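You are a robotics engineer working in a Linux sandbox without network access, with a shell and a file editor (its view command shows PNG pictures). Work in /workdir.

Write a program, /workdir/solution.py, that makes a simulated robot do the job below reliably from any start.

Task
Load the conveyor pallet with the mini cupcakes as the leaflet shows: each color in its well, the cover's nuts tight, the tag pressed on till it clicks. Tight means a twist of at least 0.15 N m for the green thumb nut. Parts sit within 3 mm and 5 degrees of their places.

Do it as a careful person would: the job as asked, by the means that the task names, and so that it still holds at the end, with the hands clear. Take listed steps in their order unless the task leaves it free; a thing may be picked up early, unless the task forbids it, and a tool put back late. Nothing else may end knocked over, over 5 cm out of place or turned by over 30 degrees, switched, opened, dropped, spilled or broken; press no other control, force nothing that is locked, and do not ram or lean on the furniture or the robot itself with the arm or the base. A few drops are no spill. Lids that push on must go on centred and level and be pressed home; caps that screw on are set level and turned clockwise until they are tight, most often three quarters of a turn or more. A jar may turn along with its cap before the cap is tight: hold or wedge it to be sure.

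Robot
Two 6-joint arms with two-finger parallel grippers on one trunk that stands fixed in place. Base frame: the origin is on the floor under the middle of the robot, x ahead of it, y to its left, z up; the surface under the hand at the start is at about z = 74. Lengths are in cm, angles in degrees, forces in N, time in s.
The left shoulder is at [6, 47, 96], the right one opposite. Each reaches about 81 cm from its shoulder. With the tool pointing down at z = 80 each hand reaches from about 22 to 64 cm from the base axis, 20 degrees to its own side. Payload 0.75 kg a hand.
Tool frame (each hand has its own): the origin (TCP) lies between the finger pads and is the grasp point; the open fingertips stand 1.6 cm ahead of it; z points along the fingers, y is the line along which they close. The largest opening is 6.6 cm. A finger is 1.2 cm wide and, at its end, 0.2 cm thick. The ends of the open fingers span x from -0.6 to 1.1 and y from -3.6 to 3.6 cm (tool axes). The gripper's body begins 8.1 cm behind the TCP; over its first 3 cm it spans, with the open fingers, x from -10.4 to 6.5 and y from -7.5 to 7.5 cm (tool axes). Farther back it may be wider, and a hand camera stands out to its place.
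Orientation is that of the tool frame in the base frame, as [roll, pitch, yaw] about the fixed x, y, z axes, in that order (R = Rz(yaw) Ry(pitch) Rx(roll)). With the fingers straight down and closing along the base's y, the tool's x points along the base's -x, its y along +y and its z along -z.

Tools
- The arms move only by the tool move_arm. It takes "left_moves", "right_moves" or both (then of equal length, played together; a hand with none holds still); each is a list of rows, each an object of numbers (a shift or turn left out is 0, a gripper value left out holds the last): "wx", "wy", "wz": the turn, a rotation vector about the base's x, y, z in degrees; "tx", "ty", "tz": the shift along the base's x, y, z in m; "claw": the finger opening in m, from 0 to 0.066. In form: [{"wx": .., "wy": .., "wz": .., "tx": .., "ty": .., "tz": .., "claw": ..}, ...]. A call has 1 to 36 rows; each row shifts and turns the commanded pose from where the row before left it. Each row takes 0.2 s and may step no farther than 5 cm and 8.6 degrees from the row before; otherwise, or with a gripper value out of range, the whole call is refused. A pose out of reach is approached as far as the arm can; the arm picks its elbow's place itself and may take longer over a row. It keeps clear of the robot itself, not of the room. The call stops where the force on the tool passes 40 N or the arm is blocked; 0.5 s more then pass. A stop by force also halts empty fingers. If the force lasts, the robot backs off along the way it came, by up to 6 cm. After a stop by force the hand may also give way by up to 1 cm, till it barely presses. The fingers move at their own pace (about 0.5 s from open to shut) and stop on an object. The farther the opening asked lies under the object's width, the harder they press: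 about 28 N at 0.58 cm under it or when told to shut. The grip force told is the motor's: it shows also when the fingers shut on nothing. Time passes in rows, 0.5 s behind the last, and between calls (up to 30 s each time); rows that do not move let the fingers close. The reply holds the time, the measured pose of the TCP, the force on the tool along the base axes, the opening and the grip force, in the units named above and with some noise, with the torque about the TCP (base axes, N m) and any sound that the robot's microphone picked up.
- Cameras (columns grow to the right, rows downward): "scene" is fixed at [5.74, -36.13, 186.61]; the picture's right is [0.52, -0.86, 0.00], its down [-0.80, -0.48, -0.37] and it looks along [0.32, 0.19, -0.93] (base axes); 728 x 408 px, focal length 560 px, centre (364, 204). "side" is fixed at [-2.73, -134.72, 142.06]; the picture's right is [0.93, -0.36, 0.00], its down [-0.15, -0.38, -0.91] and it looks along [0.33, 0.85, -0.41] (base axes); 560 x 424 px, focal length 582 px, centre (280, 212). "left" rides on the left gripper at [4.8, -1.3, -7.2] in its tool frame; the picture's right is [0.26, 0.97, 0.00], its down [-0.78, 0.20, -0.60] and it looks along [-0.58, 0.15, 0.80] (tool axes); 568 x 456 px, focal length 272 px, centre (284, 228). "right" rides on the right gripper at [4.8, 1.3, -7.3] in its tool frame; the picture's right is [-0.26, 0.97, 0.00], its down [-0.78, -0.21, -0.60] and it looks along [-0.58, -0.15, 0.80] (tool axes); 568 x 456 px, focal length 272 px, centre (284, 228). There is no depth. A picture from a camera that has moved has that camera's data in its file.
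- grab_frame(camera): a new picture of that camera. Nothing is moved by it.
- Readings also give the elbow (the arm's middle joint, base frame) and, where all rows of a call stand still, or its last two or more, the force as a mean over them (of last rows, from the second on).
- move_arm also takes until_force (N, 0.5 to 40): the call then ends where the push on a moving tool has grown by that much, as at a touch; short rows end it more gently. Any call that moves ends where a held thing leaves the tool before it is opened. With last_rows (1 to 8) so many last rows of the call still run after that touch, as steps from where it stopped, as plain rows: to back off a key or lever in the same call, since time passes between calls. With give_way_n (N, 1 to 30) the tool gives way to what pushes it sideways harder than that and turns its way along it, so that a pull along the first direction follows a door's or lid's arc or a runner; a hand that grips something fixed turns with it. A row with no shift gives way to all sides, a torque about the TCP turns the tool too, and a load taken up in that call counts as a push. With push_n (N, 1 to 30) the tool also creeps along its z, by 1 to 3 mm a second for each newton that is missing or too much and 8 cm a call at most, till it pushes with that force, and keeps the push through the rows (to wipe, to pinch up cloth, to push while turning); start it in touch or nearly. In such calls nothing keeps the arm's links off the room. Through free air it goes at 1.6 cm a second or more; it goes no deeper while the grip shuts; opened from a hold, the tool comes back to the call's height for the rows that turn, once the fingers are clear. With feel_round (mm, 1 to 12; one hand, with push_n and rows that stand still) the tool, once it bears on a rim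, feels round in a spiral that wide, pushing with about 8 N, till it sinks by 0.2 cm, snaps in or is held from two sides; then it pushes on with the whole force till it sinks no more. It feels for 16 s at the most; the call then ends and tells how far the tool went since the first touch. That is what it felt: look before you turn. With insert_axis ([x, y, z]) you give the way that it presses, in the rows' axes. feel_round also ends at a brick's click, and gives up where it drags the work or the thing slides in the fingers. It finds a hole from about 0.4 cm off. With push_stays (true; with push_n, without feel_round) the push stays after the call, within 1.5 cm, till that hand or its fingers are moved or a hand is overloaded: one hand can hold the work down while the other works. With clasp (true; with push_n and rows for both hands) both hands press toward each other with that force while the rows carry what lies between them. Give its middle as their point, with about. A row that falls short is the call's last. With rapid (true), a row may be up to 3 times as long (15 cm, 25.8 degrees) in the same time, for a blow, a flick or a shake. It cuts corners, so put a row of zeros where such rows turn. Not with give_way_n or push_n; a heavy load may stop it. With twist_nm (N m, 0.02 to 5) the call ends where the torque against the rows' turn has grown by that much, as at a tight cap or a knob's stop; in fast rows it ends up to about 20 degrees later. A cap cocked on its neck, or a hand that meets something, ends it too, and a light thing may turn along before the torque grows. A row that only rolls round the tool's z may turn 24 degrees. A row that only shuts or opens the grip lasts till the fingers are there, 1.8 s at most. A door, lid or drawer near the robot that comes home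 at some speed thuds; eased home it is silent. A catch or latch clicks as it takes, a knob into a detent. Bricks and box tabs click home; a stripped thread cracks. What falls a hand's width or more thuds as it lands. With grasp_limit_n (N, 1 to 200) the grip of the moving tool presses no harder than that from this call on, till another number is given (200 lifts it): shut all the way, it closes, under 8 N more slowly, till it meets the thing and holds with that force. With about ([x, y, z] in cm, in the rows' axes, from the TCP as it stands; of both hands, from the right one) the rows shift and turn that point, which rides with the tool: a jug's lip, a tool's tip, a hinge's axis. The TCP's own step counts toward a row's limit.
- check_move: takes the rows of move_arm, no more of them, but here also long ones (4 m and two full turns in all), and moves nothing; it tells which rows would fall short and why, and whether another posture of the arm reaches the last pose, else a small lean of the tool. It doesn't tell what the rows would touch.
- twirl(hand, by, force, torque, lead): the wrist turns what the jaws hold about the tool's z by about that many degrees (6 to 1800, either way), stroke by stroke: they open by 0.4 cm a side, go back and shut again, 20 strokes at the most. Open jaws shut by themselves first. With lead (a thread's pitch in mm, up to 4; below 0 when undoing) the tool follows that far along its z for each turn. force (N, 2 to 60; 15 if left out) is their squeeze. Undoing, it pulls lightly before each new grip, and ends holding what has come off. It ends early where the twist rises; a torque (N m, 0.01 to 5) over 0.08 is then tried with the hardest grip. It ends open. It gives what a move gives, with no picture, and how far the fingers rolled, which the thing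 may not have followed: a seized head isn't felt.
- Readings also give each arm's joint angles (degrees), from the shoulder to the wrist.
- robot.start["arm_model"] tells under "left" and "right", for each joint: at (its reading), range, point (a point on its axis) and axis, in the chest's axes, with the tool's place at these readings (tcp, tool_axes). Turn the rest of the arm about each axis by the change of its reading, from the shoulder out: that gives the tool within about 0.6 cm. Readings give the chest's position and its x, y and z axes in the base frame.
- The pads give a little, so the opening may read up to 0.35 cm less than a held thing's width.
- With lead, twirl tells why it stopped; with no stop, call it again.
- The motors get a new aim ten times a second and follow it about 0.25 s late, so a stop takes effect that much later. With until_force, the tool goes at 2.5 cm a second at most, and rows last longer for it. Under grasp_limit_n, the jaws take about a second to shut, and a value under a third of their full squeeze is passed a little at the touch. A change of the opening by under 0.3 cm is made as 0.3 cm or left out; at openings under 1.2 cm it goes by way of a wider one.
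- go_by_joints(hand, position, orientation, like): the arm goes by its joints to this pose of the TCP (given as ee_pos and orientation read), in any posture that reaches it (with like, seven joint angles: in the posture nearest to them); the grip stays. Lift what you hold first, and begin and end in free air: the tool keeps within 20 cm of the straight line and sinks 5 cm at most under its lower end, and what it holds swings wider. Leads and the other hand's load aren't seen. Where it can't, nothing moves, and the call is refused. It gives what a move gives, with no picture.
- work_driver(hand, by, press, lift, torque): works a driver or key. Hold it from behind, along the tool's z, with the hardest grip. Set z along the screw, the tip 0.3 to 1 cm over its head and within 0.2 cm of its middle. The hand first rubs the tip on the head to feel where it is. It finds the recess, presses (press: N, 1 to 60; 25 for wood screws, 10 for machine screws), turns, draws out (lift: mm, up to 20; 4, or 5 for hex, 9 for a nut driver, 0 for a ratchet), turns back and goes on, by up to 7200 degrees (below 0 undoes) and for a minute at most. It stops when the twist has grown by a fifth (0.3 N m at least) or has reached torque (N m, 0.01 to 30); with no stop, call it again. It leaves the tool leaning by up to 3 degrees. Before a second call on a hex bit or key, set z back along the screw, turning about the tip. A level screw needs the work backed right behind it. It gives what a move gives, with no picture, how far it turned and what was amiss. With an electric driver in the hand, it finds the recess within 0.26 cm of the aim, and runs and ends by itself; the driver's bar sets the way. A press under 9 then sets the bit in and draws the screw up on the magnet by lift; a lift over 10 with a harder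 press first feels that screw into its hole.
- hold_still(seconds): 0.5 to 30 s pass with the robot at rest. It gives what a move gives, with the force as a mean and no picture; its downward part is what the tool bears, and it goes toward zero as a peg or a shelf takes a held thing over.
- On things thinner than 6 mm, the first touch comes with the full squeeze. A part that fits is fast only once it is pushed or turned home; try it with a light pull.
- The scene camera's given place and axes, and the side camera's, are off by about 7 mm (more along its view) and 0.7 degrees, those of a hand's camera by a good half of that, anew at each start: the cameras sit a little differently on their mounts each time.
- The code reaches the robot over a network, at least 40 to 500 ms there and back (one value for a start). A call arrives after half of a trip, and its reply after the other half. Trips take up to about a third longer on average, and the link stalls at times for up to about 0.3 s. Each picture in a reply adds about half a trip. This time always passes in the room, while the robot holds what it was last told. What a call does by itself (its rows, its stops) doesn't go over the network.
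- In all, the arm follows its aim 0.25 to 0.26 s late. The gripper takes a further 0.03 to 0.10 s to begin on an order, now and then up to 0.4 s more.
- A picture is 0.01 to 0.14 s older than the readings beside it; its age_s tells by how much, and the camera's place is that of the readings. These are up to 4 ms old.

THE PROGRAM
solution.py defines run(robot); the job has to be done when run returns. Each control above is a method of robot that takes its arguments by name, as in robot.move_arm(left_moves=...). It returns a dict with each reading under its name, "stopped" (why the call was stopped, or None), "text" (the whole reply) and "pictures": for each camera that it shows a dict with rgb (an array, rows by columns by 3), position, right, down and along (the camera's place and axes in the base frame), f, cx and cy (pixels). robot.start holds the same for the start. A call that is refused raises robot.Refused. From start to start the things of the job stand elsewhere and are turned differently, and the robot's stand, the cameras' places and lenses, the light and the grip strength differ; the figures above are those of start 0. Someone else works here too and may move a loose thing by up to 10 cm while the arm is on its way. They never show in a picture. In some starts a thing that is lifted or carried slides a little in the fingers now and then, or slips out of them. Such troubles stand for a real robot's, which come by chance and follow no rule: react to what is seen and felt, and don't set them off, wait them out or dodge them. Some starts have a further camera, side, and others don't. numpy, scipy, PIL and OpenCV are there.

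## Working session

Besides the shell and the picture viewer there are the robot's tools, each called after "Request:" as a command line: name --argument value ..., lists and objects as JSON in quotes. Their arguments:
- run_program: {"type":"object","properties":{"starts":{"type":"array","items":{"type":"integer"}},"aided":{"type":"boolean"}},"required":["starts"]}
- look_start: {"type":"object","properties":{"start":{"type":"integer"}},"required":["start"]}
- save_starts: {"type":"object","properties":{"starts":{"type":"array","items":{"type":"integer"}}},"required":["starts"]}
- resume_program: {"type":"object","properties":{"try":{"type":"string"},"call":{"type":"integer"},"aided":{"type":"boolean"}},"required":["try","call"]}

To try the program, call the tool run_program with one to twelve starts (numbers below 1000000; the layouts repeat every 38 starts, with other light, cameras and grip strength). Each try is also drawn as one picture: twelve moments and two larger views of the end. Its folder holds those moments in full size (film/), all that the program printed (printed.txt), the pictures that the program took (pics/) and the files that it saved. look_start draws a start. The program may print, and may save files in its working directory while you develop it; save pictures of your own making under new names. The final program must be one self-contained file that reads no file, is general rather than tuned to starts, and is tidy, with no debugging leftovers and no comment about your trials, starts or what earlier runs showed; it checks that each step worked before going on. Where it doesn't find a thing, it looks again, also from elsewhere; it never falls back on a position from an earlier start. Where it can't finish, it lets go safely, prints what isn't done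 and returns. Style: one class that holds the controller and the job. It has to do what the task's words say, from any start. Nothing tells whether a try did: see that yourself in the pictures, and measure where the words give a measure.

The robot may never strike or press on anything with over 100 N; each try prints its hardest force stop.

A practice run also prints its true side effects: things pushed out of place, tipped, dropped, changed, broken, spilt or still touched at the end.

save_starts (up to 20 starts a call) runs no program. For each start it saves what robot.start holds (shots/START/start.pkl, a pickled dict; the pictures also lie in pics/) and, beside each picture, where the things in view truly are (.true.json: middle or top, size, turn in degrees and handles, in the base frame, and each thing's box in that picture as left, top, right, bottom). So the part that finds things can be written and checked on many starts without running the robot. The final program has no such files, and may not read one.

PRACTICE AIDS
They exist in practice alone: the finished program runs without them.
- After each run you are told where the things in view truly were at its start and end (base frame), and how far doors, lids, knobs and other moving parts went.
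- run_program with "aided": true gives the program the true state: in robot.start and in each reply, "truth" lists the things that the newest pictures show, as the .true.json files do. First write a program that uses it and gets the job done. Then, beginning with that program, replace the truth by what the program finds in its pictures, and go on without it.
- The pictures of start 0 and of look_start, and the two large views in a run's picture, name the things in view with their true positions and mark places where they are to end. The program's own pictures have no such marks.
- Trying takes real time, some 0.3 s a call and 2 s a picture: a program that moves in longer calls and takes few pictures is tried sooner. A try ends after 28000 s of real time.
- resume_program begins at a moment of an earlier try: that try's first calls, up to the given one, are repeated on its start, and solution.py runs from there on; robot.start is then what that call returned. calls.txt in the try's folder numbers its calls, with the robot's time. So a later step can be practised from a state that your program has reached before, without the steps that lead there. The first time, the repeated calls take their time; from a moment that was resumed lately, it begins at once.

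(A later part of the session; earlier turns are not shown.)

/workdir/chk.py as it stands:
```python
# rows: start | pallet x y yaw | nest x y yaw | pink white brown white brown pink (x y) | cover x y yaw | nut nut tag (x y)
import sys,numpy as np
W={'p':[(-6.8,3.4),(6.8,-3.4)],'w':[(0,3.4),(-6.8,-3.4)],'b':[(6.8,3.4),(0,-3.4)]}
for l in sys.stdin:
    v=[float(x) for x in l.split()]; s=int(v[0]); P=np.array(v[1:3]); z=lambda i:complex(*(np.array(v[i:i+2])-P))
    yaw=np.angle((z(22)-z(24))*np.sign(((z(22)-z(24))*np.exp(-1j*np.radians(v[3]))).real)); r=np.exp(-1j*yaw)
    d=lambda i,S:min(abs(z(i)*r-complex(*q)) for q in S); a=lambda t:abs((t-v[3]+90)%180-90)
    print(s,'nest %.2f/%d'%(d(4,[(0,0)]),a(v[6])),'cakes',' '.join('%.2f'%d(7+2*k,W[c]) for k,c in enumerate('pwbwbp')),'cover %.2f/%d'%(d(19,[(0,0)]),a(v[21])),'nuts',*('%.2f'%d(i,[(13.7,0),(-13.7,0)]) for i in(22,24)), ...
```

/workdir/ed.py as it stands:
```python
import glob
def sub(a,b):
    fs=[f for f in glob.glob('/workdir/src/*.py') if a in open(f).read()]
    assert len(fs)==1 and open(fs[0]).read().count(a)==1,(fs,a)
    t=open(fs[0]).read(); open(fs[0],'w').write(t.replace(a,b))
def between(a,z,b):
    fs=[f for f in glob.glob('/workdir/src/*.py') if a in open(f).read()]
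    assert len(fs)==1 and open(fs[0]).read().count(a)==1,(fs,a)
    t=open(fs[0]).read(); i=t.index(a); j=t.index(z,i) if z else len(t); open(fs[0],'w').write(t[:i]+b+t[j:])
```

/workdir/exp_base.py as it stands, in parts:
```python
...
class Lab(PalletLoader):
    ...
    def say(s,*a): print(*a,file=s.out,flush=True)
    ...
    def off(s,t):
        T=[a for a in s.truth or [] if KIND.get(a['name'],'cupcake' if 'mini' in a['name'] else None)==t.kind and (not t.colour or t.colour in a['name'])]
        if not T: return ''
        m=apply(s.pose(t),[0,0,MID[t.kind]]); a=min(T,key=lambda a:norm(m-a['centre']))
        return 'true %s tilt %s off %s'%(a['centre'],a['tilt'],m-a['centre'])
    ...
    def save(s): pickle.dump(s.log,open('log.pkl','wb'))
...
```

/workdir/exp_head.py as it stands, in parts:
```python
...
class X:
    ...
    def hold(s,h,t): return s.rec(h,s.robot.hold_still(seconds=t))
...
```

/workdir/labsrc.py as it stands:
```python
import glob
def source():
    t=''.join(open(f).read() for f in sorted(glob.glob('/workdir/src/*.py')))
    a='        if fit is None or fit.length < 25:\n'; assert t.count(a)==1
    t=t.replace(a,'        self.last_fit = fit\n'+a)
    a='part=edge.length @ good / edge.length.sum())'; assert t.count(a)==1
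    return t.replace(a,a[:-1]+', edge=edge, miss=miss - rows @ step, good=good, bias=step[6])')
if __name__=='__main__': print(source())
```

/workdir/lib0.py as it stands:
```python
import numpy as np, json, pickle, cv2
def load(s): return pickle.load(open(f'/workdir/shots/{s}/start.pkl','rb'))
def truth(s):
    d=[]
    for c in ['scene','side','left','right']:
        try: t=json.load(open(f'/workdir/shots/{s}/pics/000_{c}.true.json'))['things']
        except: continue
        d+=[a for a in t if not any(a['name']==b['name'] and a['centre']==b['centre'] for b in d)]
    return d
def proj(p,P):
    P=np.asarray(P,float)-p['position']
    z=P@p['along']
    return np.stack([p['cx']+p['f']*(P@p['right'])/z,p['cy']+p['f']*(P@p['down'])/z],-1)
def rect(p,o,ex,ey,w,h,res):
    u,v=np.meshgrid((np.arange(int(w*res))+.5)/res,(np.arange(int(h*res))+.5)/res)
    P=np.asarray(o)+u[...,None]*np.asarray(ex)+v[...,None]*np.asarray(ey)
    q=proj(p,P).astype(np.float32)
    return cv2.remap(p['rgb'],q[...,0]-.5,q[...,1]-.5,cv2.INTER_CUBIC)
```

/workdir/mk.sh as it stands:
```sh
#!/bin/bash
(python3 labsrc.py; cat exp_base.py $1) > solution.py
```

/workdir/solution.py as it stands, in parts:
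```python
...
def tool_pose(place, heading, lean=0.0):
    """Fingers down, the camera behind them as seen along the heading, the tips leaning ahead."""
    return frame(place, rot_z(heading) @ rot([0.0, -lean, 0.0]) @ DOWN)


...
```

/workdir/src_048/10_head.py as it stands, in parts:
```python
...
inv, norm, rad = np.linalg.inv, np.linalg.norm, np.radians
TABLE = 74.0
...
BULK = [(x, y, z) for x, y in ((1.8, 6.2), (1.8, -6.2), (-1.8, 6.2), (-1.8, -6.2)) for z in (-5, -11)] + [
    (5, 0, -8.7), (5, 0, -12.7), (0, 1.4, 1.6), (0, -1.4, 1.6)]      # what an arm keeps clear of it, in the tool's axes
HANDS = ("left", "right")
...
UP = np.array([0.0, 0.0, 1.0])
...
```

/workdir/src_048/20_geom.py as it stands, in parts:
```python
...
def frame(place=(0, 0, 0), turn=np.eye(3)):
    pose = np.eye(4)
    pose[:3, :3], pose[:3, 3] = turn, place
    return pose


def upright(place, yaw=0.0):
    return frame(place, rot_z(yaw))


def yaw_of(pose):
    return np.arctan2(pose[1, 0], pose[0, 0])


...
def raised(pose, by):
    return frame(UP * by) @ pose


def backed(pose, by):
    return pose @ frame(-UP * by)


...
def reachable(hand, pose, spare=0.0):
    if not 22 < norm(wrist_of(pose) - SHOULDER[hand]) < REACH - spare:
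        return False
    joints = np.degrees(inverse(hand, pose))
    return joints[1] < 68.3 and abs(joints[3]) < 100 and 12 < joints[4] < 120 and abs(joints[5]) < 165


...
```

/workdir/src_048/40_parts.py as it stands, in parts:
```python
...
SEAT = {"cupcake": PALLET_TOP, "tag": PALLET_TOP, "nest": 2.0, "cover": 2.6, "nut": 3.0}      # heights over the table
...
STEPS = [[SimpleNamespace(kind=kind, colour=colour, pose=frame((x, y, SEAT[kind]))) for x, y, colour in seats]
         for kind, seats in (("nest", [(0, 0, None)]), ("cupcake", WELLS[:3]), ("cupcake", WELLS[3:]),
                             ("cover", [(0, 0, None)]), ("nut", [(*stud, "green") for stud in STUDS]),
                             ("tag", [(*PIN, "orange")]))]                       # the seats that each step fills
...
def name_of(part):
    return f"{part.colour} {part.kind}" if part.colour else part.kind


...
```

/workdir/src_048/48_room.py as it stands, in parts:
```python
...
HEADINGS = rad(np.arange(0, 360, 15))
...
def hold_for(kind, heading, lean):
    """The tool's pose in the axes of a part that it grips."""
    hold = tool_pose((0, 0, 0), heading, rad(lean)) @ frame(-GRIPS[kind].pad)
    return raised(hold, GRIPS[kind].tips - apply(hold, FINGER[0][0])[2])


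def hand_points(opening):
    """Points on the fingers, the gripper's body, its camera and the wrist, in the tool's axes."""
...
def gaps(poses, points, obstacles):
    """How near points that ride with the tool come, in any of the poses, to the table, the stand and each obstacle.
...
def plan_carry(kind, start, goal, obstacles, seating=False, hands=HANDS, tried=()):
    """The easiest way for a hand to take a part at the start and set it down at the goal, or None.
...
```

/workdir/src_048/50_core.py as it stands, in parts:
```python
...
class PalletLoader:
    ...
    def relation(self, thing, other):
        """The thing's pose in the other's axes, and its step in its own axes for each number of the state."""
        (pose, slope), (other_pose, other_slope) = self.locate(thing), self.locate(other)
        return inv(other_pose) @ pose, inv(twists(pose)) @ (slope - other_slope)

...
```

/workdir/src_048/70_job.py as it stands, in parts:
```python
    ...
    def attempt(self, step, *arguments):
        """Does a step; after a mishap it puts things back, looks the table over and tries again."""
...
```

```bash
cd /workdir && cat > w3.py <<'EOF'
from d1 import *
import time
P=upright([38.1,-7.1,TABLE],rad(-87))
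loaded=[('pallet',P),('nest',P@frame(UP*SEAT['nest'])),('cover',P@frame(UP*SEAT['cover']))]
for x in (18.5,19,19.3,19.6,20,20.5,21):
  for y in (-2.8,):
    S=upright([x,y,TABLE])
    for name,ob in (('free',[]),('loaded',loaded)):
        p=plan_carry('nut',S,S,ob)
        print(x,y,name,p and (p.hand,round(p.cost,1),round(np.degrees(np.arccos(-p.hold[2,2]))),round(np.degrees(yaw_of(p.hold)+np.pi))))
S=upright([19.6,-2.8,TABLE])
for hand in HANDS:
  for lean in (0,6,12,18,24,30,35,42):
    row=[]
    for h in HEADINGS:
        pose=S@hold_for('nut',h,lean)
        poses=[pose, raised(pose, 4), backed(pose, 9), raised(pose, 2), backed(pose, 2), backed(pose, 5)]
        ok=all(reachable(hand,p) for p in poses[:3])
        g=gaps(poses,hand_points(3.9),loaded)
        row.append('%5.1f'%g[1] + ('*' if np.delete(g,1).min()<0.08 else ' ') if ok else '   -  ')
    print(hand[0],'%2d'%lean,''.join(row))
print('    ',''.join('%5d '%h for h in np.degrees(HEADINGS)))
EOF
time python w3.py; grep -n -E "take.*green nut" -A22 runs/031_start39/log.txt | grep -E "19\.|20\.|take t" | cut -c1-200 | head -30
```

```text
18.5 -2.8 free None
18.5 -2.8 loaded None
19 -2.8 free None
19 -2.8 loaded None
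19.3 -2.8 free None
19.3 -2.8 loaded None
19.6 -2.8 free ('left', np.float64(10.0), 18, 180)
19.6 -2.8 loaded ('left', np.float64(10.0), 18, 180)
20 -2.8 free ('left', np.float64(7.7), 18, 180)
20 -2.8 loaded ('left', np.float64(7.7), 18, 180)
20.5 -2.8 free ('left', np.float64(6.6), 12, 180)
20.5 -2.8 loaded ('left', np.float64(6.6), 12, 180)
21 -2.8 free ('left', np.float64(6.1), 12, 180)
21 -2.8 loaded ('left', np.float64(6.1), 12, 180)
l  0  -2.1  -2.5  -2.7  -2.7  -2.7  -2.7  -2.7    -     -   -2.7  -2.7  -2.7  -1.3  -2.7  -2.7  -2.7  -2.7  -2.7  -2.7  -2.7  -2.7  -2.7  -2.7  -2.5 
l  6  -2.6  -2.7  -2.7  -2.7  -2.7  -2.7    -     -     -   -2.7  -2.7  -2.2  -0.7  -2.2  -2.7  -2.7  -2.7  -2.7  -2.7  -2.7  -2.7  -2.7  -2.7  -2.7 
l 12  -2.7  -2.7  -2.7  -2.7  -2.7  -2.7    -     -     -   -2.7  -2.7  -1.6  -0.0  -1.6  -2.7  -2.7  -2.7  -2.7  -2.7  -2.7  -2.7  -2.7  -2.7  -2.7 
l 18  -2.7  -2.7  -2.7  -2.7  -2.7    -     -     -     -     -   -2.5  -1.0   0.3  -1.0  -2.5  -2.7  -2.7  -2.7  -2.7  -2.7  -2.7  -2.7  -2.7  -2.7 
l 24  -2.7  -2.7  -2.7  -2.7    -     -     -     -     -     -     -   -0.4   0.2  -0.4  -1.9  -2.7  -2.7  -2.7  -2.7  -2.7  -2.7  -2.7  -2.7  -2.7 
l 30  -2.7  -2.7  -2.7    -     -     -     -     -     -     -     -     -    0.2* -0.2* -1.3* -2.7  -2.7  -2.7  -2.7    -   -2.7  -2.7  -2.7  -2.7 
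l 35  -2.7  -2.7  -2.7    -     -     -     -     -     -     -     -     -    0.1* -0.2* -0.9* -2.4  -2.7  -2.7    -     -     -   -2.7  -2.7  -2.7 
l 42  -2.7  -2.7    -     -     -     -     -     -     -     -     -     -     -   -0.3* -0.5* -1.9* -2.7* -2.7    -     -     -   -2.7  -2.7  -2.7 
r  0  -2.1  -2.5  -2.7  -2.7  -2.7  -2.7  -2.7  -2.7  -2.7  -2.7  -2.7  -2.7  -1.3  -2.7  -2.7  -2.7    -     -   -2.7  -2.7  -2.7  -2.7  -2.7  -2.5 
r  6  -2.6  -2.7  -2.7  -2.7  -2.7  -2.7  -2.7  -2.7  -2.7  -2.7  -2.7  -2.2  -0.7  -2.2  -2.7  -2.7    -     -   -2.7  -2.7  -2.7  -2.7  -2.7  -2.7 
r 12  -2.7  -2.7  -2.7  -2.7  -2.7  -2.7  -2.7  -2.7  -2.7  -2.7  -2.7  -1.6  -0.0  -1.6  -2.7  -2.7    -     -     -   -2.7  -2.7  -2.7  -2.7  -2.7 
r 18  -2.7  -2.7  -2.7  -2.7  -2.7  -2.7  -2.7  -2.7  -2.7  -2.7  -2.5  -1.0   0.3  -1.0  -2.5  -2.7    -     -     -   -2.7  -2.7  -2.7  -2.7  -2.7 
r 24  -2.7  -2.7  -2.7  -2.7  -2.7    -   -2.7  -2.7  -2.7  -2.7  -1.9  -0.4   0.2  -0.4  -1.9  -2.7    -     -     -   -2.7  -2.7  -2.7  -2.7  -2.7 
r 30  -2.7  -2.7  -2.7  -2.7    -     -     -   -2.7  -2.7  -2.7  -1.3* -0.2*  0.2* -0.2* -1.3*   -     -     -     -   -2.7  -2.7  -2.7  -2.7  -2.7 
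r 35  -2.7  -2.7  -2.7  -2.7    -     -     -   -2.7  -2.7  -2.4* -0.9* -0.2*  0.1* -0.2*   -     -     -     -     -     -   -2.7  -2.7  -2.7  -2.7 
r 42  -2.7  -2.7  -2.7    -     -     -     -     -   -2.7  -1.9* -0.5* -0.3*  0.1* -0.3*   -     -     -     -     -     -     -   -2.7  -2.7  -2.7 
         0    14    29    45    59    75    90   105   119   135   150   165   180   195   210   225   239   255   270   285   300   315   330   345 
51:== take t60 green nut left lean 0 cost 3.3
52-t72 travel<park<take right [  1.  -19.5 100. ] err [0.01 0.19 0.2 ] [0.4 0.2 0.2] F [-0.2, -0.4, -1.7] w 6.6 
407:== take t537 green nut left lean 0 cost 3.3
408-t541 travel<park<take right [  1.  -19.5 100. ] err [0.16 0.12 0.  ] [ 0.6  0.1 -0.4] F [1.6, -3.2, -2.3] w 6.6 
519:== take t880 green nut left lean 18 cost 8.3
521-   #130 reach_for left green nut ok p0.97 l157 s1 true [19.6, -2.8, 74.8] tilt 0 off [-0.    0.08  0.  ]
523-   #131 reach_for left green nut ok p0.88 l199 s0 true [19.6, -2.8, 74.8] tilt 0 off [0.02 0.09 0.  ]
524-t892 reach_for<take<put_aside left [19.7  -2.71 76.26] err [-0.12 -0.03  0.1 ] [-0.1  0.1 -0.1] F [2.2, -6.7, -1.0] w 3.84 
525-   #132 reach_for left green nut ok p0.98 l268 s1 true [19.6, -2.8, 74.8] tilt 0 off [0.05 0.12 0.  ]
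526-t894 settle<reach_for<take left [19.74 -2.68 76.26] err [-0.05 -0.02  0.18] [-0.   0.1  0. ] F [3.3, -8.6, -3.0] w 3.84 
527-t896 settle<reach_for<take left [19.74 -2.68 76.26] err [-0.01 -0.08  0.16] [-0.1  0.   0. ] F [2.1, -3.9, -2.4] w 3.84 
528-t897 settle<reach_for<take left [19.74 -2.68 76.26] err [ 0.09 -0.19  0.12] [-0.2 -0.1  0. ] F [-0.7, 1.4, -1.2] w 3.84 
530-t902 take<put_aside<fetch left [19.67 -2.49 79.15] err [ 0.02 -0.01 -0.04] [ 0.   0.1 -0. ] F [4.7, -9.4, -2.4] w 2.6 
531-   #133 watch left green nut ok p1.00 l156 s2 true [19.7, -2.5, 77.8] tilt 0 off [0.01 0.01 0.06] rel [0.7  0.01 2.  ] tl 0.3
539:== take t915 green nut right lean 0 cost 5.6
540-t920 travel<park<take left [  1.   19.5 100. ] err [-0.07 -0.03  0.12] [-0.2  0.2  0.1] F [-0.3, -3.0, -0.3] w 3.92 
543-t928 reach_for<take<fetch right [20.99  7.56 80.58] err [ 0.15  0.09 -0.07] [-0.2  0.2  0.1] F [-4.0, -9.6, -1.9] w 3.92 
545-t930 reach_for<take<fetch right [20.92  7.55 76.08] err [-0.07  0.05  0.04] [ 0.   0.1 -0.3] F [1.6, 3.2, -0.9] w 3.92 
547-t932 settle<reach_for<take right [20.94  7.54 76.09] err [-0.1  -0.    0.07] [-0.2  0.1 -0. ] F [2.0, 7.5, -1.4] w 3.92 
548-t933 settle<reach_for<take right [20.94  7.54 76.09] err [-0.12 -0.06  0.07] [-0.4  0.1 -0. ] F [2.6, 8.2, -0.6] w 3.92 
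549-t934 settle<reach_for<take right [20.94  7.54 76.09] err [-0.11 -0.06  0.08] [-0.3  0.1 -0. ] F [1.5, 8.3, -0.4] w 3.92 
553-t946 travel<hover<set_on_stud right [ 38.91 -20.5   83.38] err [-0.11 -0.15  0.15] [ 0.1 -0.1  0.1] F [2.4, 1.0, -0.4] w 2.56 
555-   #141 watch right green nut ok p1.00 l132 s1 true [39.3, -20.4, 82.0] tilt 1 off [-0.23  0.01  0.09] rel [0.06 0.01 1.97] tl 0.4
556-t948 hover<set_on_stud<screw_on right [ 38.9  -20.54  80.08] err [ 0.   -0.    0.09] [ 0.3 -0.2 -0.2] F [-0.5, -0.7, -0.8] w 2.56 
558-   #142 watch right green nut ok p1.00 l131 s0 true [39.1, -20.7, 78.8] tilt 1 off [-0.2   0.11 -0.02] rel [ 0.05 -0.01  2.01] tl 0.4
559-t950 settle<hover<set_on_stud right [ 38.88 -20.55  80.12] err [ 0.   -0.03  0.16] [ 0.1 -0.1 -0.1] F [1.1, 0.3, -2.7] w 2.56 
560-t952 settle<hover<set_on_stud right [ 38.88 -20.55  80.12] err [0.07 0.03 0.1 ] [ 0.3 -0.2 -0. ] F [2.2, 2.1, -1.6] w 2.56 
561-t953 settle<hover<set_on_stud right [ 38.88 -20.55  80.12] err [0.04 0.04 0.03] [ 0.2 -0.3 -0. ] F [-0.9, -0.6, -1.4] w 2.56 
real	0m5.884s
user	0m5.979s
sys	0m0.048s
```

```bash
cd /workdir && python chk.py <<'EOF'
4025 46.4 -5.2 -84 46.4 -5.3 96 49.1 1.9 42.4 1.1 43.0 -5.5 49.6 -5.0 50.3 -11.7 43.7 -12.4 46.3 -5.3 -84 47.7 -18.9 45.0 8.4 42.2 -19.5
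4026 43.8 0.2 -90 43.7 0.2 90 47.2 6.9 40.4 7.0 46.9 -6.7 47.1 0.3 40.4 0.3 40.3 -6.6 43.8 0.1 -90 43.8 -13.5 43.7 13.9 38.2 -13.6
4027 43.7 -5.5 -85 43.7 -5.4 95 40.9 -12.4 39.8 1.0 47.6 -12.1 47.1 -5.1 40.3 -5.8 46.4 1.5 43.7 -5.4 -85 44.9 -19.1 42.5 8.2 39.3 -19.7
4028 43.6 -5.2 -86 43.5 -5.2 94 40.5 -12.1 39.8 1.5 47.3 -11.8 47.0 -5.0 40.2 -5.3 46.6 1.7 43.7 -5.2 94 44.4 -18.8 42.8 8.5 38.9 -19.3
4030 45.0 -1.8 83 45.1 -1.9 -97 49.2 4.5 41.8 -1.5 48.5 -2.3 47.6 -9.1 42.6 5.1 40.8 -8.1 45.1 -1.8 83 43.4 -15.4 46.7 11.8 52.2 11.2
4031 42.9 -0.4 -84 42.9 -0.4 96 45.7 6.6 46.2 -0.1 46.8 -6.9 38.9 6.1 39.6 -0.8 40.1 -7.6 43.0 -0.4 -84 41.6 13.2 44.3 -14.1 38.8 -14.7
4032 39.1 -0.6 -87 39.2 -0.5 93 36.2 -7.5 35.5 6.1 42.9 -7.2 42.6 -0.4 35.9 -0.7 42.2 6.5 39.2 -0.5 -87 39.9 -14.2 38.3 13.1 34.3 -14.7
4033 36.6 -6.7 -91 36.6 -6.6 -91 33.0 -13.3 40.1 -6.8 39.8 -13.5 33.4 0.2 33.2 -6.7 40.3 0.1 36.6 -6.6 89 36.3 -20.4 36.9 7.0 30.7 -20.4
4034 44.3 -3.9 -96 44.4 -3.9 -96 40.3 -10.2 41.8 3.3 46.9 -10.9 47.7 -4.3 41.0 -3.5 48.6 2.6 44.4 -3.9 -96 42.8 -17.5 45.8 9.7 37.2 -17.0
4035 39.2 -2.8 -86 39.2 -2.8 95 42.2 4.3 35.3 3.7 43.3 -9.2 42.6 -2.6 35.9 -2.9 36.5 -9.7 39.2 -2.8 -85 38.2 10.9 40.3 -16.4 34.7 -17.0
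4036 45.8 -3.4 -91 45.9 -3.3 89 42.3 -10.2 42.6 3.4 49.2 -10.3 49.2 -3.5 42.6 -3.3 49.3 3.3 45.8 -3.4 89 46.1 10.3 45.6 -17.1 40.0 -17.1
EOF
cat runs/044_start3041/printed.txt runs/038_start2015/printed.txt; grep -n "== take\|== put_aside\|== slide" runs/044_start3041/log.txt | head -8;  grep -E "reach_for.* \[(19|20|18)\." runs/044_start3041/log.txt runs/031_start39/log.txt | cut -c1-220
```

```text
4025 nest 0.10/0 cakes 0.01 0.14 0.04 0.23 0.17 0.10 cover 0.14/0 nuts 0.08 0.06 tag 0.02
4026 nest 0.10/0 cakes 0.12 0.03 0.34 0.13 0.11 0.13 cover 0.10/0 nuts 0.05 0.05 tag 0.05
4027 nest 0.10/0 cakes 0.17 0.09 0.15 0.10 0.01 0.12 cover 0.10/0 nuts 0.05 0.05 tag 0.05
4028 nest 0.10/0 cakes 0.14 0.11 0.09 0.01 0.10 0.09 cover 0.10/0 nuts 0.08 0.02 tag 0.08
4030 nest 0.14/0 cakes 0.04 0.21 0.15 0.15 0.30 0.04 cover 0.10/0 nuts 0.05 0.05 tag 0.03
4031 nest 0.00/0 cakes 0.13 0.09 0.17 0.09 0.11 0.13 cover 0.10/0 nuts 0.06 0.08 tag 0.12
4032 nest 0.14/0 cakes 0.13 0.22 0.01 0.11 0.22 0.15 cover 0.14/0 nuts 0.08 0.02 tag 0.02
4033 nest 0.10/0 cakes 0.13 0.10 0.09 0.06 0.07 0.17 cover 0.10/0 nuts 0.00 0.00 tag 0.03
4034 nest 0.10/0 cakes 0.15 0.15 0.14 0.03 0.08 0.21 cover 0.10/0 nuts 0.02 0.02 tag 0.02
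4035 nest 0.00/1 cakes 0.14 0.02 0.22 0.06 0.18 0.22 cover 0.00/1 nuts 0.06 0.08 tag 0.03
4036 nest 0.14/0 cakes 0.07 0.10 0.13 0.04 0.20 0.04 cover 0.00/0 nuts 0.05 0.05 tag 0.05
At 333 s: the brown cupcake isn't where it should be
At 426 s: the brown cupcake has slid down in the fingers
True
At 1010 s: no hand can bring the green nut to its place
The pallet is loaded.
50:== put_aside t57 green nut [-3.   7.5  0. ] 
51:== take t57 green nut left lean 0 cost 3.3
69:== put_aside t95 green nut [-3.   7.5  0. ] 
70:== take t95 green nut right lean 18 cost 7.9
88:== slide t138 [-3.   7.5  0. ] 
114:== take t183 nest right lean 0 cost 1.1
167:== take t253 pink cupcake right lean 6 cost 2.9
200:== take t288 white cupcake right lean 12 cost 6.2
runs/044_start3041/log.txt:   #19 reach_for right green nut ok p1.00 l150 s3 true [19.6, -2.8, 74.8] tilt 0 off [-0.04 -0.13  0.  ]
runs/044_start3041/log.txt:   #20 reach_for right green nut ok p0.97 l195 s1 true [19.6, -2.8, 74.8] tilt 0 off [-0.01 -0.1   0.  ]
runs/044_start3041/log.txt:t113 reach_for<take<put_aside right [19.67 -2.9  76.26] err [-0.05  0.01 -0.04] [0.1 0.1 0. ] F [-1.5, -2.3, 0.5] w 3.89 
runs/044_start3041/log.txt:   #21 reach_for right green nut ok p1.00 l265 s1 true [19.6, -2.8, 74.8] tilt 0 off [ 0.06 -0.09  0.  ]
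runs/044_start3041/log.txt:   #59 reach_for right white cupcake ok p1.00 l195 s2 true [20.5, -23.0, 76.7] tilt 0 off [-0.08  0.13  0.  ]
runs/044_start3041/log.txt:   #60 reach_for right white cupcake ok p1.00 l241 s0 true [20.5, -23.0, 76.7] tilt 0 off [-0.1   0.12  0.  ]
runs/044_start3041/log.txt:   #61 reach_for right white cupcake ok p0.96 l313 s2 true [20.5, -23.0, 76.7] tilt 0 off [-0.13  0.09  0.  ]
runs/031_start39/log.txt:   #50 reach_for right white cupcake ok p1.00 l178 s1 true [20.5, -23.0, 76.7] tilt 0 off [-0.25  0.03  0.  ]
runs/031_start39/log.txt:   #51 reach_for right white cupcake ok p1.00 l219 s1 true [20.5, -23.0, 76.7] tilt 0 off [-0.28  0.03  0.  ]
runs/031_start39/log.txt:   #52 reach_for right white cupcake ok p0.96 l271 s0 true [20.5, -23.0, 76.7] tilt 0 off [-0.3   0.03  0.  ]
runs/031_start39/log.txt:   #130 reach_for left green nut ok p0.97 l157 s1 true [19.6, -2.8, 74.8] tilt 0 off [-0.    0.08  0.  ]
runs/031_start39/log.txt:   #131 reach_for left green nut ok p0.88 l199 s0 true [19.6, -2.8, 74.8] tilt 0 off [0.02 0.09 0.  ]
runs/031_start39/log.txt:t892 reach_for<take<put_aside left [19.7  -2.71 76.26] err [-0.12 -0.03  0.1 ] [-0.1  0.1 -0.1] F [2.2, -6.7, -1.0] w 3.84 
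runs/031_start39/log.txt:   #132 reach_for left green nut ok p0.98 l268 s1 true [19.6, -2.8, 74.8] tilt 0 off [0.05 0.12 0.  ]
runs/031_start39/log.txt:t894 settle<reach_for<take left [19.74 -2.68 76.26] err [-0.05 -0.02  0.18] [-0.   0.1  0. ] F [3.3, -8.6, -3.0] w 3.84 
runs/031_start39/log.txt:t896 settle<reach_for<take left [19.74 -2.68 76.26] err [-0.01 -0.08  0.16] [-0.1  0.   0. ] F [2.1, -3.9, -2.4] w 3.84 
runs/031_start39/log.txt:t897 settle<reach_for<take left [19.74 -2.68 76.26] err [ 0.09 -0.19  0.12] [-0.2 -0.1  0. ] F [-0.7, 1.4, -1.2] w 3.84 
runs/031_start39/log.txt:t928 reach_for<take<fetch right [20.99  7.56 80.58] err [ 0.15  0.09 -0.07] [-0.2  0.2  0.1] F [-4.0, -9.6, -1.9] w 3.92 
runs/031_start39/log.txt:t930 reach_for<take<fetch right [20.92  7.55 76.08] err [-0.07  0.05  0.04] [ 0.   0.1 -0.3] F [1.6, 3.2, -0.9] w 3.92 
runs/031_start39/log.txt:t932 settle<reach_for<take right [20.94  7.54 76.09] err [-0.1  -0.    0.07] [-0.2  0.1 -0. ] F [2.0, 7.5, -1.4] w 3.92 
runs/031_start39/log.txt:t933 settle<reach_for<take right [20.94  7.54 76.09] err [-0.12 -0.06  0.07] [-0.4  0.1 -0. ] F [2.6, 8.2, -0.6] w 3.92 
runs/031_start39/log.txt:t934 settle<reach_for<take right [20.94  7.54 76.09] err [-0.11 -0.06  0.08] [-0.3  0.1 -0. ] F [1.5, 8.3, -0.4] w 3.92 
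```

```bash
cd /workdir && cat fitstand.py | head -50; sed -n 1,110p src/40_parts.py
```

```text
import pickle,numpy as np
from solution import *
from scipy.optimize import least_squares,differential_evolution
D=[d for d in pickle.load(open('runs/023_start10/body.pkl','rb')) if 'body' in d[6] and 17.5<d[5]<33]
print(len(D))
P=np.array([tool_pose([d[5]+.25,d[1],d[2]],rad(d[4]),rad(d[3])) for d in D]); S=np.array([SIDE[d[0]] for d in D])
def sd(p,X,Z):
    q=p[...,::2]-(X,Z); return norm(np.maximum(q,0),axis=-1)+np.minimum(q.max(-1),0)
def model(v):
    X,Z,m,a,b,h,cx,cz,f=v
    pts=np.array([(i*a,j*b,z) for i in(-1,1) for j in(-1,1) for z in np.linspace(-h,-h-6,4)]+[(cx,0,z) for z in np.linspace(cz,cz-4,3)]+[(0,j*f,z) for j in(-1,1) for z in np.linspace(1.6,-h,6)])
    W=np.einsum('nij,kj->nki',P[:,:3,:3],pts)+P[:,None,:3,3]
    return sd(W,X,Z).min(1)-m
for m in ():
    f=lambda u:model(np.r_[u[:2],m,u[2:]])
    r=differential_evolution(lambda u:(f(u)**2).mean(),[(8,20),(70,90),(0,5),(0,9),(0,12),(2,10),(-12,0),(0,5)],seed=1,maxiter=150,tol=1e-3)
    e=f(r.x); print(m,r.x.round(1),e.std().round(2),e.min().round(2),e.max().round(2))
e=model([16.2,84.2,2,1.8,6.2,5.1,5,-8.7,1.4])
import collections
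R=collections.defaultdict(dict)
for d,x in zip(D,e): R[d[0][0],d[1],d[2],d[3]][d[4]]=(d[5],x)
for k,v in R.items(): print(k,' '.join('%4.1f/%4.1f'%v[h] if h in v else '    -    ' for h in range(-180,180,30)))

# ---------------------------------------------------------------- the parts
# A part's frame lies in the middle of its underside; the pallet's x follows its arrow. A solid is an upright
# prism with round corners: x, y, half length, half width, corner radius, bottom, top.

PALLET_TOP = 1.2
STUDS = ((13.7, 0.0), (-13.7, 0.0))
STUD_TOP = 3.8
PIN, PIN_TOP = (13.8, -5.6), 2.0
SEAT = {"cupcake": PALLET_TOP, "tag": PALLET_TOP, "nest": 2.0, "cover": 2.6, "nut": 3.0}      # heights over the table
ARROW = rounded([(-15.4, -5.77, 0), (-12.97, -5.77, 0), (-12.97, -6.68, 0), (-11.0, -5.2, 0),
                 (-12.97, -3.72, 0), (-12.97, -4.6, 0), (-15.4, -4.6, 0)])
PALLET_OUTLINE = rounded([(16, 7.8, 1.2), (-16, 7.8, 1.2), (-16, -7.8, 1.2), (16, -7.8, 1.2)])
HALF_PLATE = [(10.4, -7, 1), (10.4, -1.7, 0), (15.4, -1.7, 1), (15.4, 1.7, 1), (10.4, 1.7, 0), (10.4, 7, 1)]
PLATE_OUTLINE = rounded(HALF_PLATE + [(-x, -y, radius) for x, y, radius in HALF_PLATE])
WELLS = ((-6.8, 3.4, "pink"), (0.0, 3.4, "white"), (6.8, 3.4, "brown"),          # the leaflet's step 3
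         (-6.8, -3.4, "white"), (0.0, -3.4, "brown"), (6.8, -3.4, "pink"))       # and its step 4
STEPS = [[SimpleNamespace(kind=kind, colour=colour, pose=frame((x, y, SEAT[kind]))) for x, y, colour in seats]
         for kind, seats in (("nest", [(0, 0, None)]), ("cupcake", WELLS[:3]), ("cupcake", WELLS[3:]),
                             ("cover", [(0, 0, None)]), ("nut", [(*stud, "green") for stud in STUDS]),
                             ("tag", [(*PIN, "orange")]))]                       # the seats that each step fills
PROFILES = {                                                                    # radius and height
    "cupcake": ((1.7, 0), (2.26, 2.3), (1.9, 3.87), (1.2, 4.5), (0.45, 5.05)),
    "nut": ((1.3, 0.4), (1.37, 0.5), (1.37, 1.45), (1.2, 1.6)),
    "tag": ((1.2, 0), (1.2, 1.72), (1.12, 1.8)),
    "knob": ((1.6, 6.1), (1.6, 7.55), (1.47, 7.68)),
}
ROUGHNESS = {"cupcake": 0.1, "nut": 0.03, "leaflet": 0.15}
COLOURS = {                       # against the table: least and most brightness, red over green, green over blue
    "pink": (1.6, 9.0, 0.38, -0.09), "white": (1.9, 9.0, 0.04, 0.06), "brown": (0.6, 0.95, 0.25, 0.08),
    "green": (1.1, 2.0, -0.6, 0.57), "orange": (1.3, 3.0, 0.62, 0.48),
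}
LEAFLET_SLOPE = 0.51              # its frame lies in the middle of its foot, and it leans back along y
SOLIDS = {
    "pallet": [(0, 0, 16, 7.8, 1.2, 0, PALLET_TOP - 0.05)] + [(x, y, 0.3, 0.3, 0.3, 1, STUD_TOP) for x, y in STUDS]
              + [(x, y, 0.8, 0.8, 0.8, 1, SEAT["nest"]) for x, y in STUDS],
    "nest": [(0, 0, 10.4, 7, 1, 0, 0.55), (0, 0, 15.4, 1.7, 1, 0, 0.55), (0, 0, 2.5, 0.6, 0.1, 0, 3.6)],
    "cover": [(0, 0, 9.9, 6.5, 1, 0, 6.2), (0, 0, 10.4, 7, 1, 0, 0.3), (0, 0, 15.4, 1.7, 1, 0, 0.3),
              (0, 0, 1.6, 1.6, 1.6, 6, 7.8)],
    "cupcake": [(0, 0, 2.25, 2.25, 2.25, 0, 4.0), (0, 0, 1.4, 1.4, 1.4, 0, 5.3)],
    "nut": [(0, 0, 1.37, 1.37, 1.37, 0, 1.6)],
    "tag": [(0, 0, 1.2, 1.2, 1.2, 0, 1.8)],
    "hand": [(-2, 0, 11, 6, 5, -25, -5), (0, 0, 4.5, 9.5, 2, -13, -5), (0, 0, 4, 6, 2, -5, 2)],  # with room round it
    "stud": [(0, 0, 0.3, 0.3, 0.3, 0, STUD_TOP)],
    "leaflet": [(0, LEAFLET_SLOPE * z + 4, 21, 4, 0, 0, z + 3) for z in range(0, 27, 3)],
}

# A finger's convex pieces in the tool's axes. Each triple gives x, thickness and z of two corners.
TIP = 1.68
FINGER = [np.array([(x, y, z) for x, thick, z in corners for y in (0, thick)]) for corners in (
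    ((0.84, 0.14, TIP), (-0.14, 0.14, TIP), (1.43, 1.15, -1.0), (-0.65, 1.15, -1.0)),
    ((0.8, 0.15, TIP), (-0.2, 0.15, TIP), (2.0, 2.0, -3.0), (-2.8, 2.3, -4.3), (-2.8, 2.3, -5.2)),
    ((2.3, 2.2, -3.2), (2.9, 2.3, -3.9), (2.9, 2.3, -5.0), (2.5, 2.3, -6.5), (-2.5, 2.3, -6.5), (-2.8, 2.3, -4.3)))]


def name_of(part):
    return f"{part.colour} {part.kind}" if part.colour else part.kind


def distance_to(solids, points):
    """How far each point lies outside the solids; below zero inside."""
    nearest = np.full(points.shape[:-1], np.inf)
    for x, y, half_x, half_y, radius, low, high in solids:
        flat = np.abs(points[..., :2] - (x, y)) - (half_x - radius, half_y - radius)
        side = norm(np.maximum(flat, 0), axis=-1) + np.minimum(flat.max(-1), 0) - radius
        over = np.abs(points[..., 2] - (low + high) / 2) - (high - low) / 2
        outside = np.hypot(np.maximum(side, 0), np.maximum(over, 0))
        nearest = np.minimum(nearest, outside + np.minimum(np.maximum(side, over), 0))
    return nearest


def edges_of(thing, eye):
    """A part's edges as seen from the eye: for each the tint that is high inside it, points and steps."""
    if thing.kind == "fingers":
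        edges = [hull_edge((FINGER[0] + [0, OPEN / 2, 0]) * [1, side, 1], eye) for side in (-1, 1)]
        return [("dark", points[points[:, 2] > 0], steps[points[:, 2] > 0]) for points, steps in edges]
    if thing.kind == "pallet":
        return [("light", *flat_edge(PALLET_OUTLINE, PALLET_TOP - 0.05)),
                ("light", *flat_edge(ARROW[::-1], PALLET_TOP))]
    if thing.kind == "leaflet":
        points, steps = flat_edge(rounded([(-21, 0, 0), (21, 0, 0), (21, 8, 0), (-21, 8, 0)]), 0.0)
        points[:, 2], steps[:, 2] = points[:, 1] / LEAFLET_SLOPE, steps[:, 1] / LEAFLET_SLOPE
        return [("light", points[points[:, 1] < 7.9], steps[points[:, 1] < 7.9])]
    if thing.kind == "nest":
        wells = [ring(x, y, 2.17)[::-1] for x, y, _ in WELLS]
        return [("blue", *plate_edge(outline, 0, 0.55, eye)) for outline in [PLATE_OUTLINE] + wells]
    if thing.kind == "cover":
        points, steps = plate_edge(PLATE_OUTLINE, 0, 0.25, eye)
        clear = norm((points + (eye - points) * 7 / eye[2])[:, :2], axis=1) > 2.1          # of the knob
        return [("pale", points[clear], steps[clear]), ("white", *round_edge(PROFILES["knob"], eye))]
    points, steps = round_edge(PROFILES[thing.kind], eye)
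    clear = points[:, 2] > (2.0 if thing.kind == "cupcake" else -1.0)
    return [(thing.colour, points[clear], steps[clear])]


def obscured(thing, points, eye, others):
    """Which points on a part's edges are hidden from the eye or, on a pale part, have nothing dark behind them.
    The other things are given by their kind and the inverse of their pose."""
    distances = norm(points - eye, axis=1)[:, None]
    rays, lost = (points - eye) / distances, np.zeros(len(points), bool)
    backs = np.minimum(np.r_[np.geomspace(0.5, 3, 14), np.arange(3.5, 18, 0.5)], distances)
    before = points[:, None] - rays[:, None] * backs[..., None]
    for kind, into in others:
        lost |= (distance_to(SOLIDS[kind][-1:] if kind == "cover" else SOLIDS[kind], apply(into, before)) < 0.1).any(1)
    if thing.kind == "cover" or thing.colour == "white":
        depths = np.geomspace(0.15, 50, 50)
        behind = points[:, None] + rays[:, None] * depths[:, None]
        dark, pale = behind[..., 2] < TABLE, np.tile(depths == depths[-1], (len(points), 1))
        for kind, into in others:
            if kind == "nest":
```

```bash
cd /workdir && ls runs/048_start4026/pics | wc -l; ls runs/048_start4026/pics | sed -n 1,6p; awk '$2>150 && $2<560 && /grab/' runs/048_start4026/calls.txt | wc -l; cat > w4.py <<'EOF'
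# how far cupcakes move (relative to the pallet) between their seat check and the end, in aided full runs
import pickle,glob,numpy as np
np.set_printoptions(suppress=True,precision=2,linewidth=200)
z=lambda t:complex(*t['centre'][:2])
W=np.array([complex(x,y) for x in(-6.8,0,6.8) for y in(-3.4,3.4)])
D=[];E=[];N=[]
for f in sorted(glob.glob('runs/03[1-6]_*/log.pkl')):
    L=[e for e in pickle.load(open(f,'rb')) if e['truth']]
    def rel(T):
        P=[t for t in T if t['name']=='conveyor pallet']
        if not P: return None
        return {int(np.argmin(abs(W-d))):d-W[np.argmin(abs(W-d))] for t in T if 'mini' in t['name'] and t['centre'][2]>77.7 and t['centre'][2]<78.1 for d in [(z(t)-z(P[0]))*np.exp(-1j*np.radians(P[0]['yaw']))] if abs(W-d).min()<1}
    S={}
    for e in L:
        r=rel(e['truth'])
        for k,v in (r or {}).items(): S.setdefault(k,[]).append((e['tag'].split('<')[0],v,e['clock']))
    for k,s in S.items():
        i=[j for j,a in enumerate(s) if a[0]=='check_seat']
        if i and s[-1][2]-s[i[0]][2]>400:
            a=np.mean([q[1] for q in s[i[0]:i[0]+3]]); b=np.mean([q[1] for q in s[-40:]]); D.append(b-a); E.append((a,b))
D=np.array(D);E=np.array(E); print(len(D),D.real.std(),D.imag.std(),np.percentile(abs(D),[50,90,97,100])); print(np.percentile(abs(E),[50,90,97,100],axis=0))
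EOF
python w4.py
```

```text
348
000_left.json
000_left.png
000_right.json
000_right.png
000_scene.json
000_scene.png
82
134 0.0544643074407397 0.07051069550408205 [0.06 0.14 0.2  0.25]
[[0.14 0.13]
 [0.24 0.21]
 [0.29 0.25]
 [0.35 0.3 ]]
```

```bash
cd /workdir && cat > q12.py <<'EOF'
import pickle,glob,sys,numpy as np
np.set_printoptions(suppress=True,precision=3,linewidth=200)
C=lambda v:complex(v[0],v[1]); G=[]
for f in sorted(glob.glob('runs/%s_*/rec.pkl'%sys.argv[1])):
    if '3048' in f and '045' in f: continue
    R=pickle.load(open(f,'rb'))
    dy=np.mean([(r['true']['yaw']-r['true']['eyaw']+180)%360-180 for r in R if r['true']])
    for r in R:
        if not r['true']: continue
        eye=(r['tool']@[4.8,-1.3 if r['hand']=='left' else 1.3,-7.25,1])[:3]; ray=r['rel'][:3,3]+[0,0,3]-eye
        head=np.exp(-1j*np.angle(C(ray)))
        t=(r['true']['d']*np.exp(-1j*np.radians(r['true']['eyaw']+dy))-C(r['seat']))*head
        e=(C(r['rel'][:2,3])-C(r['seat']))*head; dz=r['rel'][2,3]-1.2; tan=abs(C(ray))/-ray[2]
        up=r['rel'][:3,2]; tilt=C(up)*head
        G.append((t.real,t.imag,e.real,e.imag,dz,tan,tilt.real,tilt.imag,r['true']['tilt']))
G=np.array(G); print(len(G),'mean',G.mean(0),'\nsd',G.std(0))
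def fit(y,cols,name):
    A=np.c_[tuple(cols)+(np.ones(len(y)),)]; c=np.linalg.lstsq(A,y,rcond=None)[0]; print(name,c,'res %.3f max %.2f'%((y-A@c).std(),abs(y-A@c).max()))
x,y,ex,ey,dz,tan,tx,ty,_=G.T
print('plain',(x-ex).std(),(y-ey).std())
p=ex+dz*tan; print('proj',(x-p).mean(),(x-p).std()); p2=p+3*tx; print('proj+tilt',(x-p2).mean(),(x-p2).std(),(y-ey-3*ty).mean(),(y-ey-3*ty).std()); p3=ex+3*tx; print('tilt',(x-p3).mean(),(x-p3).std())
fit(x,[ex],'ex'); fit(x,[ex,dz*tan],'ex,dz'); fit(x,[ex,dz*tan,tan],'ex,dz,tan'); fit(x,[ex,dz*tan,tx],'ex,dz,tx'); fit(x,[ex,dz*tan,tx,tan],'all'); fit(y,[ey],'ey'); fit(y,[ey,ty],'ey,ty')
print(G[np.argsort(-np.hypot(x,y))[:12]])
EOF
python q12.py 045; python q12.py 044
```

```text
71 mean [ 0.028  0.014 -0.026  0.001  0.159  0.443 -0.     0.001  0.   ] 
sd [0.124 0.08  0.089 0.057 0.055 0.094 0.003 0.008 0.   ]
plain 0.06237790969999495 0.050224122288350846
proj -0.01662281429651503 0.06580815259535763
proj+tilt -0.01572891232590636 0.06469423550924716 0.010478155647408532 0.05715405306565387
tilt 0.05515600041065517 0.06015728335750021
ex [1.22 0.06] res 0.059 max 0.16
ex,dz [1.214 0.117 0.052] res 0.059 max 0.16
ex,dz,tan [1.209 0.019 0.05  0.036] res 0.059 max 0.16
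ex,dz,tx [1.126 0.052 4.216 0.055] res 0.058 max 0.16
all [ 0.999 -0.447  9.209  0.215 -0.007] res 0.057 max 0.17
ey [1.103 0.012] res 0.050 max 0.11
ey,ty [ 1.197 -1.281  0.013] res 0.049 max 0.12
[[-0.234  0.213 -0.198  0.107  0.194  0.371 -0.004  0.007  0.   ]
 [ 0.29  -0.     0.215 -0.012  0.168  0.556  0.003 -0.005  0.   ]
 [-0.232  0.169 -0.221  0.112  0.126  0.472 -0.008  0.013  0.   ]
 [-0.257  0.115 -0.22   0.128  0.201  0.366 -0.004  0.005  0.   ]
 [-0.239 -0.145 -0.257 -0.133  0.146  0.363 -0.004 -0.01   0.   ]
 [ 0.258  0.023  0.084  0.034  0.213  0.372  0.003 -0.006  0.   ]
 [ 0.222 -0.115  0.052 -0.032  0.257  0.565  0.003 -0.001  0.   ]
 [ 0.236 -0.049  0.153 -0.018  0.206  0.359  0.007  0.008  0.   ]
 [ 0.218  0.082  0.039  0.023  0.075  0.374  0.001  0.012  0.   ]
 [ 0.202  0.085  0.021  0.015  0.137  0.445  0.     0.006  0.   ]
 [-0.2   -0.04  -0.084 -0.035  0.167  0.45  -0.001  0.011  0.   ]
 [-0.199  0.031 -0.198 -0.025  0.115  0.346 -0.003 -0.009  0.   ]]
289 mean [-0.102 -0.01  -0.044 -0.011  0.099  0.64   0.002 -0.003  0.215] 
sd [0.114 0.097 0.093 0.067 0.095 0.255 0.012 0.023 0.584]
plain 0.10681970432542742 0.07892939682370985
proj -0.1188407454332637 0.1298304428264272
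proj+tilt -0.12548927501282198 0.1358767176530921 0.00818357680824179 0.07095818247193905
tilt -0.06509681828323109 0.11417097845986277
ex [ 0.585 -0.077] res 0.100 max 0.34
ex,dz [ 0.556  0.18  -0.089] res 0.099 max 0.35
ex,dz,tan [ 0.643  0.23  -0.082 -0.036] res 0.097 max 0.36
ex,dz,tx [ 0.554  0.181  0.099 -0.089] res 0.099 max 0.35
all [ 0.648  0.252  1.104 -0.109 -0.022] res 0.096 max 0.36
ey [ 0.843 -0.001] res 0.078 max 0.35
ey,ty [0.855 1.874 0.004] res 0.066 max 0.17
[[-0.424  0.016 -0.077  0.04   0.004  0.761  0.006  0.01   2.   ]
 [-0.41   0.107  0.003 -0.078  0.192  0.647  0.007  0.111  0.   ]
 [-0.185 -0.38   0.025 -0.034 -0.004  0.656 -0.035 -0.123  1.   ]
 [-0.294 -0.286  0.039  0.014  0.078  0.628 -0.033 -0.113  2.   ]
 [-0.407  0.01   0.007  0.049  0.109  0.946  0.023  0.051  3.   ]
 [-0.398 -0.048 -0.144  0.054  0.102  0.63   0.001  0.012  3.   ]
 [-0.398 -0.049 -0.121  0.054  0.231  0.629  0.002  0.012  3.   ]
 [-0.393 -0.069 -0.028 -0.004  0.169  0.646 -0.01  -0.069  0.   ]
 [-0.359  0.02   0.059 -0.093  0.317  0.65   0.005  0.112  0.   ]
 [-0.093  0.343 -0.047  0.187 -0.069  0.762  0.025  0.006  0.   ]
 [-0.349 -0.036 -0.069  0.007  0.105  0.629 -0.014  0.014  0.   ]
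 [-0.322 -0.101  0.048 -0.012 -0.026  0.798  0.039  0.04   1.   ]]
```

```bash
cd /workdir && cat > w5.py <<'EOF'
from d1 import *
D=[d for d in pickle.load(open('runs/023_start10/body.pkl','rb')) if abs(abs(d[4])-180)<1]
for d in D:
    if d[2]<80:
        P=tool_pose([d[5],d[1],d[2]],rad(d[4]),rad(d[3])); print(d[:6],d[6][:90],'model gap %.2f'%gaps([P],hand_points(3.9),[])[1])
EOF
python w5.py | cut -c1-220; grep -n -B3 -A22 "body.pkl" runs/023_start10/solution.py | tail -40
```

```text
('left', 0, 75.9, 0, -180, np.float64(20.0)) the arm would meet the robot's body model gap -0.70
('left', 0, 78, 0, -180, np.float64(20.0)) the arm would meet the robot's body model gap -0.70
('left', 0, 77, 18, -180, np.float64(18.0)) the arm would meet the robot's body model gap -1.39
('left', 22, 75.9, 0, -180, np.float64(20.0)) the arm would meet the robot's body model gap -0.70
('left', 22, 78, 0, -180, np.float64(20.0)) the arm would meet the robot's body model gap -0.70
('left', 22, 77, 18, -180, np.float64(18.5)) the arm would meet the robot's body model gap -0.89
('left', 22, 77, 30, -180, np.float64(18.0)) the arm would meet the robot's body model gap -1.70
('right', -12, 75.9, 0, -180, np.float64(20.0)) the arm would meet the robot's body model gap -0.70
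('right', -12, 78, 0, -180, np.float64(20.0)) the arm would meet the robot's body model gap -0.70
('right', -12, 77, 18, -180, np.float64(18.5)) the arm would meet the robot's body model gap -0.89
('right', -12, 77, 30, -180, np.float64(18.0)) the arm would meet the robot's body model gap -1.70
1545-                out.append((hand,y,z,lean,h,x,why,r['text'])); line.append('%4.1f'%x+('' if 'body' in why or not why else '?'))
1546-            print(hand,y,z,lean,' '.join(line))
1547-      s.move(hand,PARKED[hand],step=4)
1548:    pickle.dump(out,open('body.pkl','wb'))
```

```bash
cd /workdir && python - <<'EOF'
from ed import *
sub('''    (5, 0, -8.7), (5, 0, -12.7), (0, 1.4, 1.6), (0, -1.4, 1.6)]      # what an arm keeps clear of it, in the tool's axes''',
'''    (5, 0, -8.7), (5, 0, -12.7), (0.8, 1.4, 1.6), (0.8, -1.4, 1.6)]  # what an arm keeps clear of it, in the tool's axes''')
EOF
python w3.py | head -14
cat > e17.py <<'EOF'
class Lab2(Lab):
    rec=[]
    def tru(s,p):
        T=s.truth; z=lambda t:complex(*t['centre'][:2]); P=[t for t in T if t['name']=='conveyor pallet']
        C=[t for t in T if 'mini' in t['name'] and p.colour in t['name']]
        if not P or not C: return None
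        C=min(C,key=lambda t:abs(z(t)-complex(*s.pose(p)[:2,3])))
        return dict(d=z(C)-z(P[0]),yaw=P[0]['yaw'],eyaw=np.degrees(yaw_of(s.pose(s.pallet))),tilt=C['tilt'],z=C['centre'][2])
    def check_seat(s,h,p,w):
        super().check_seat(h,p,w)
        if p.kind=='cupcake': s.rec.append(dict(hand=h,colour=p.colour,seat=p.seat.pose[:2,3].copy(),rel=s.relation(p,s.pallet)[0],tool=inv(s.pose(s.pallet))@s.pose(h),true=s.tru(p)))
    def make_room(s):
        s.say('ROOM',[(name_of(p),s.off(p),s.pose(p)[:2,3]) for p in s.load if p.kind=='nut']); super().make_room()
def run(robot):
    s=Lab2(robot)
    near=any(t['centre'][0]<20 for t in robot.start['truth'])
    try:
        if s.attempt(s.get_ready): print(all(s.attempt(s.fill, step) for step in STEPS[:6 if near else 4] for _ in step))
        s.attempt(s.withdraw)
    finally: s.save(); pickle.dump(s.rec,open('rec.pkl','wb'))
EOF
bash mk.sh e17.py
```

```text
18.5 -2.8 free None
18.5 -2.8 loaded None
19 -2.8 free ('left', np.float64(10.2), 24, 180)
19 -2.8 loaded ('left', np.float64(10.2), 24, 180)
19.3 -2.8 free ('left', np.float64(8.6), 24, 180)
19.3 -2.8 loaded ('left', np.float64(9.0), 24, 180)
19.6 -2.8 free ('left', np.float64(7.6), 24, 180)
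19.6 -2.8 loaded ('left', np.float64(8.1), 18, 180)
20 -2.8 free ('left', np.float64(6.9), 18, 180)
20 -2.8 loaded ('left', np.float64(6.9), 18, 180)
20.5 -2.8 free ('left', np.float64(6.6), 12, 180)
20.5 -2.8 loaded ('left', np.float64(6.6), 12, 180)
21 -2.8 free ('left', np.float64(6.1), 12, 180)
21 -2.8 loaded ('left', np.float64(6.1), 12, 180)
```

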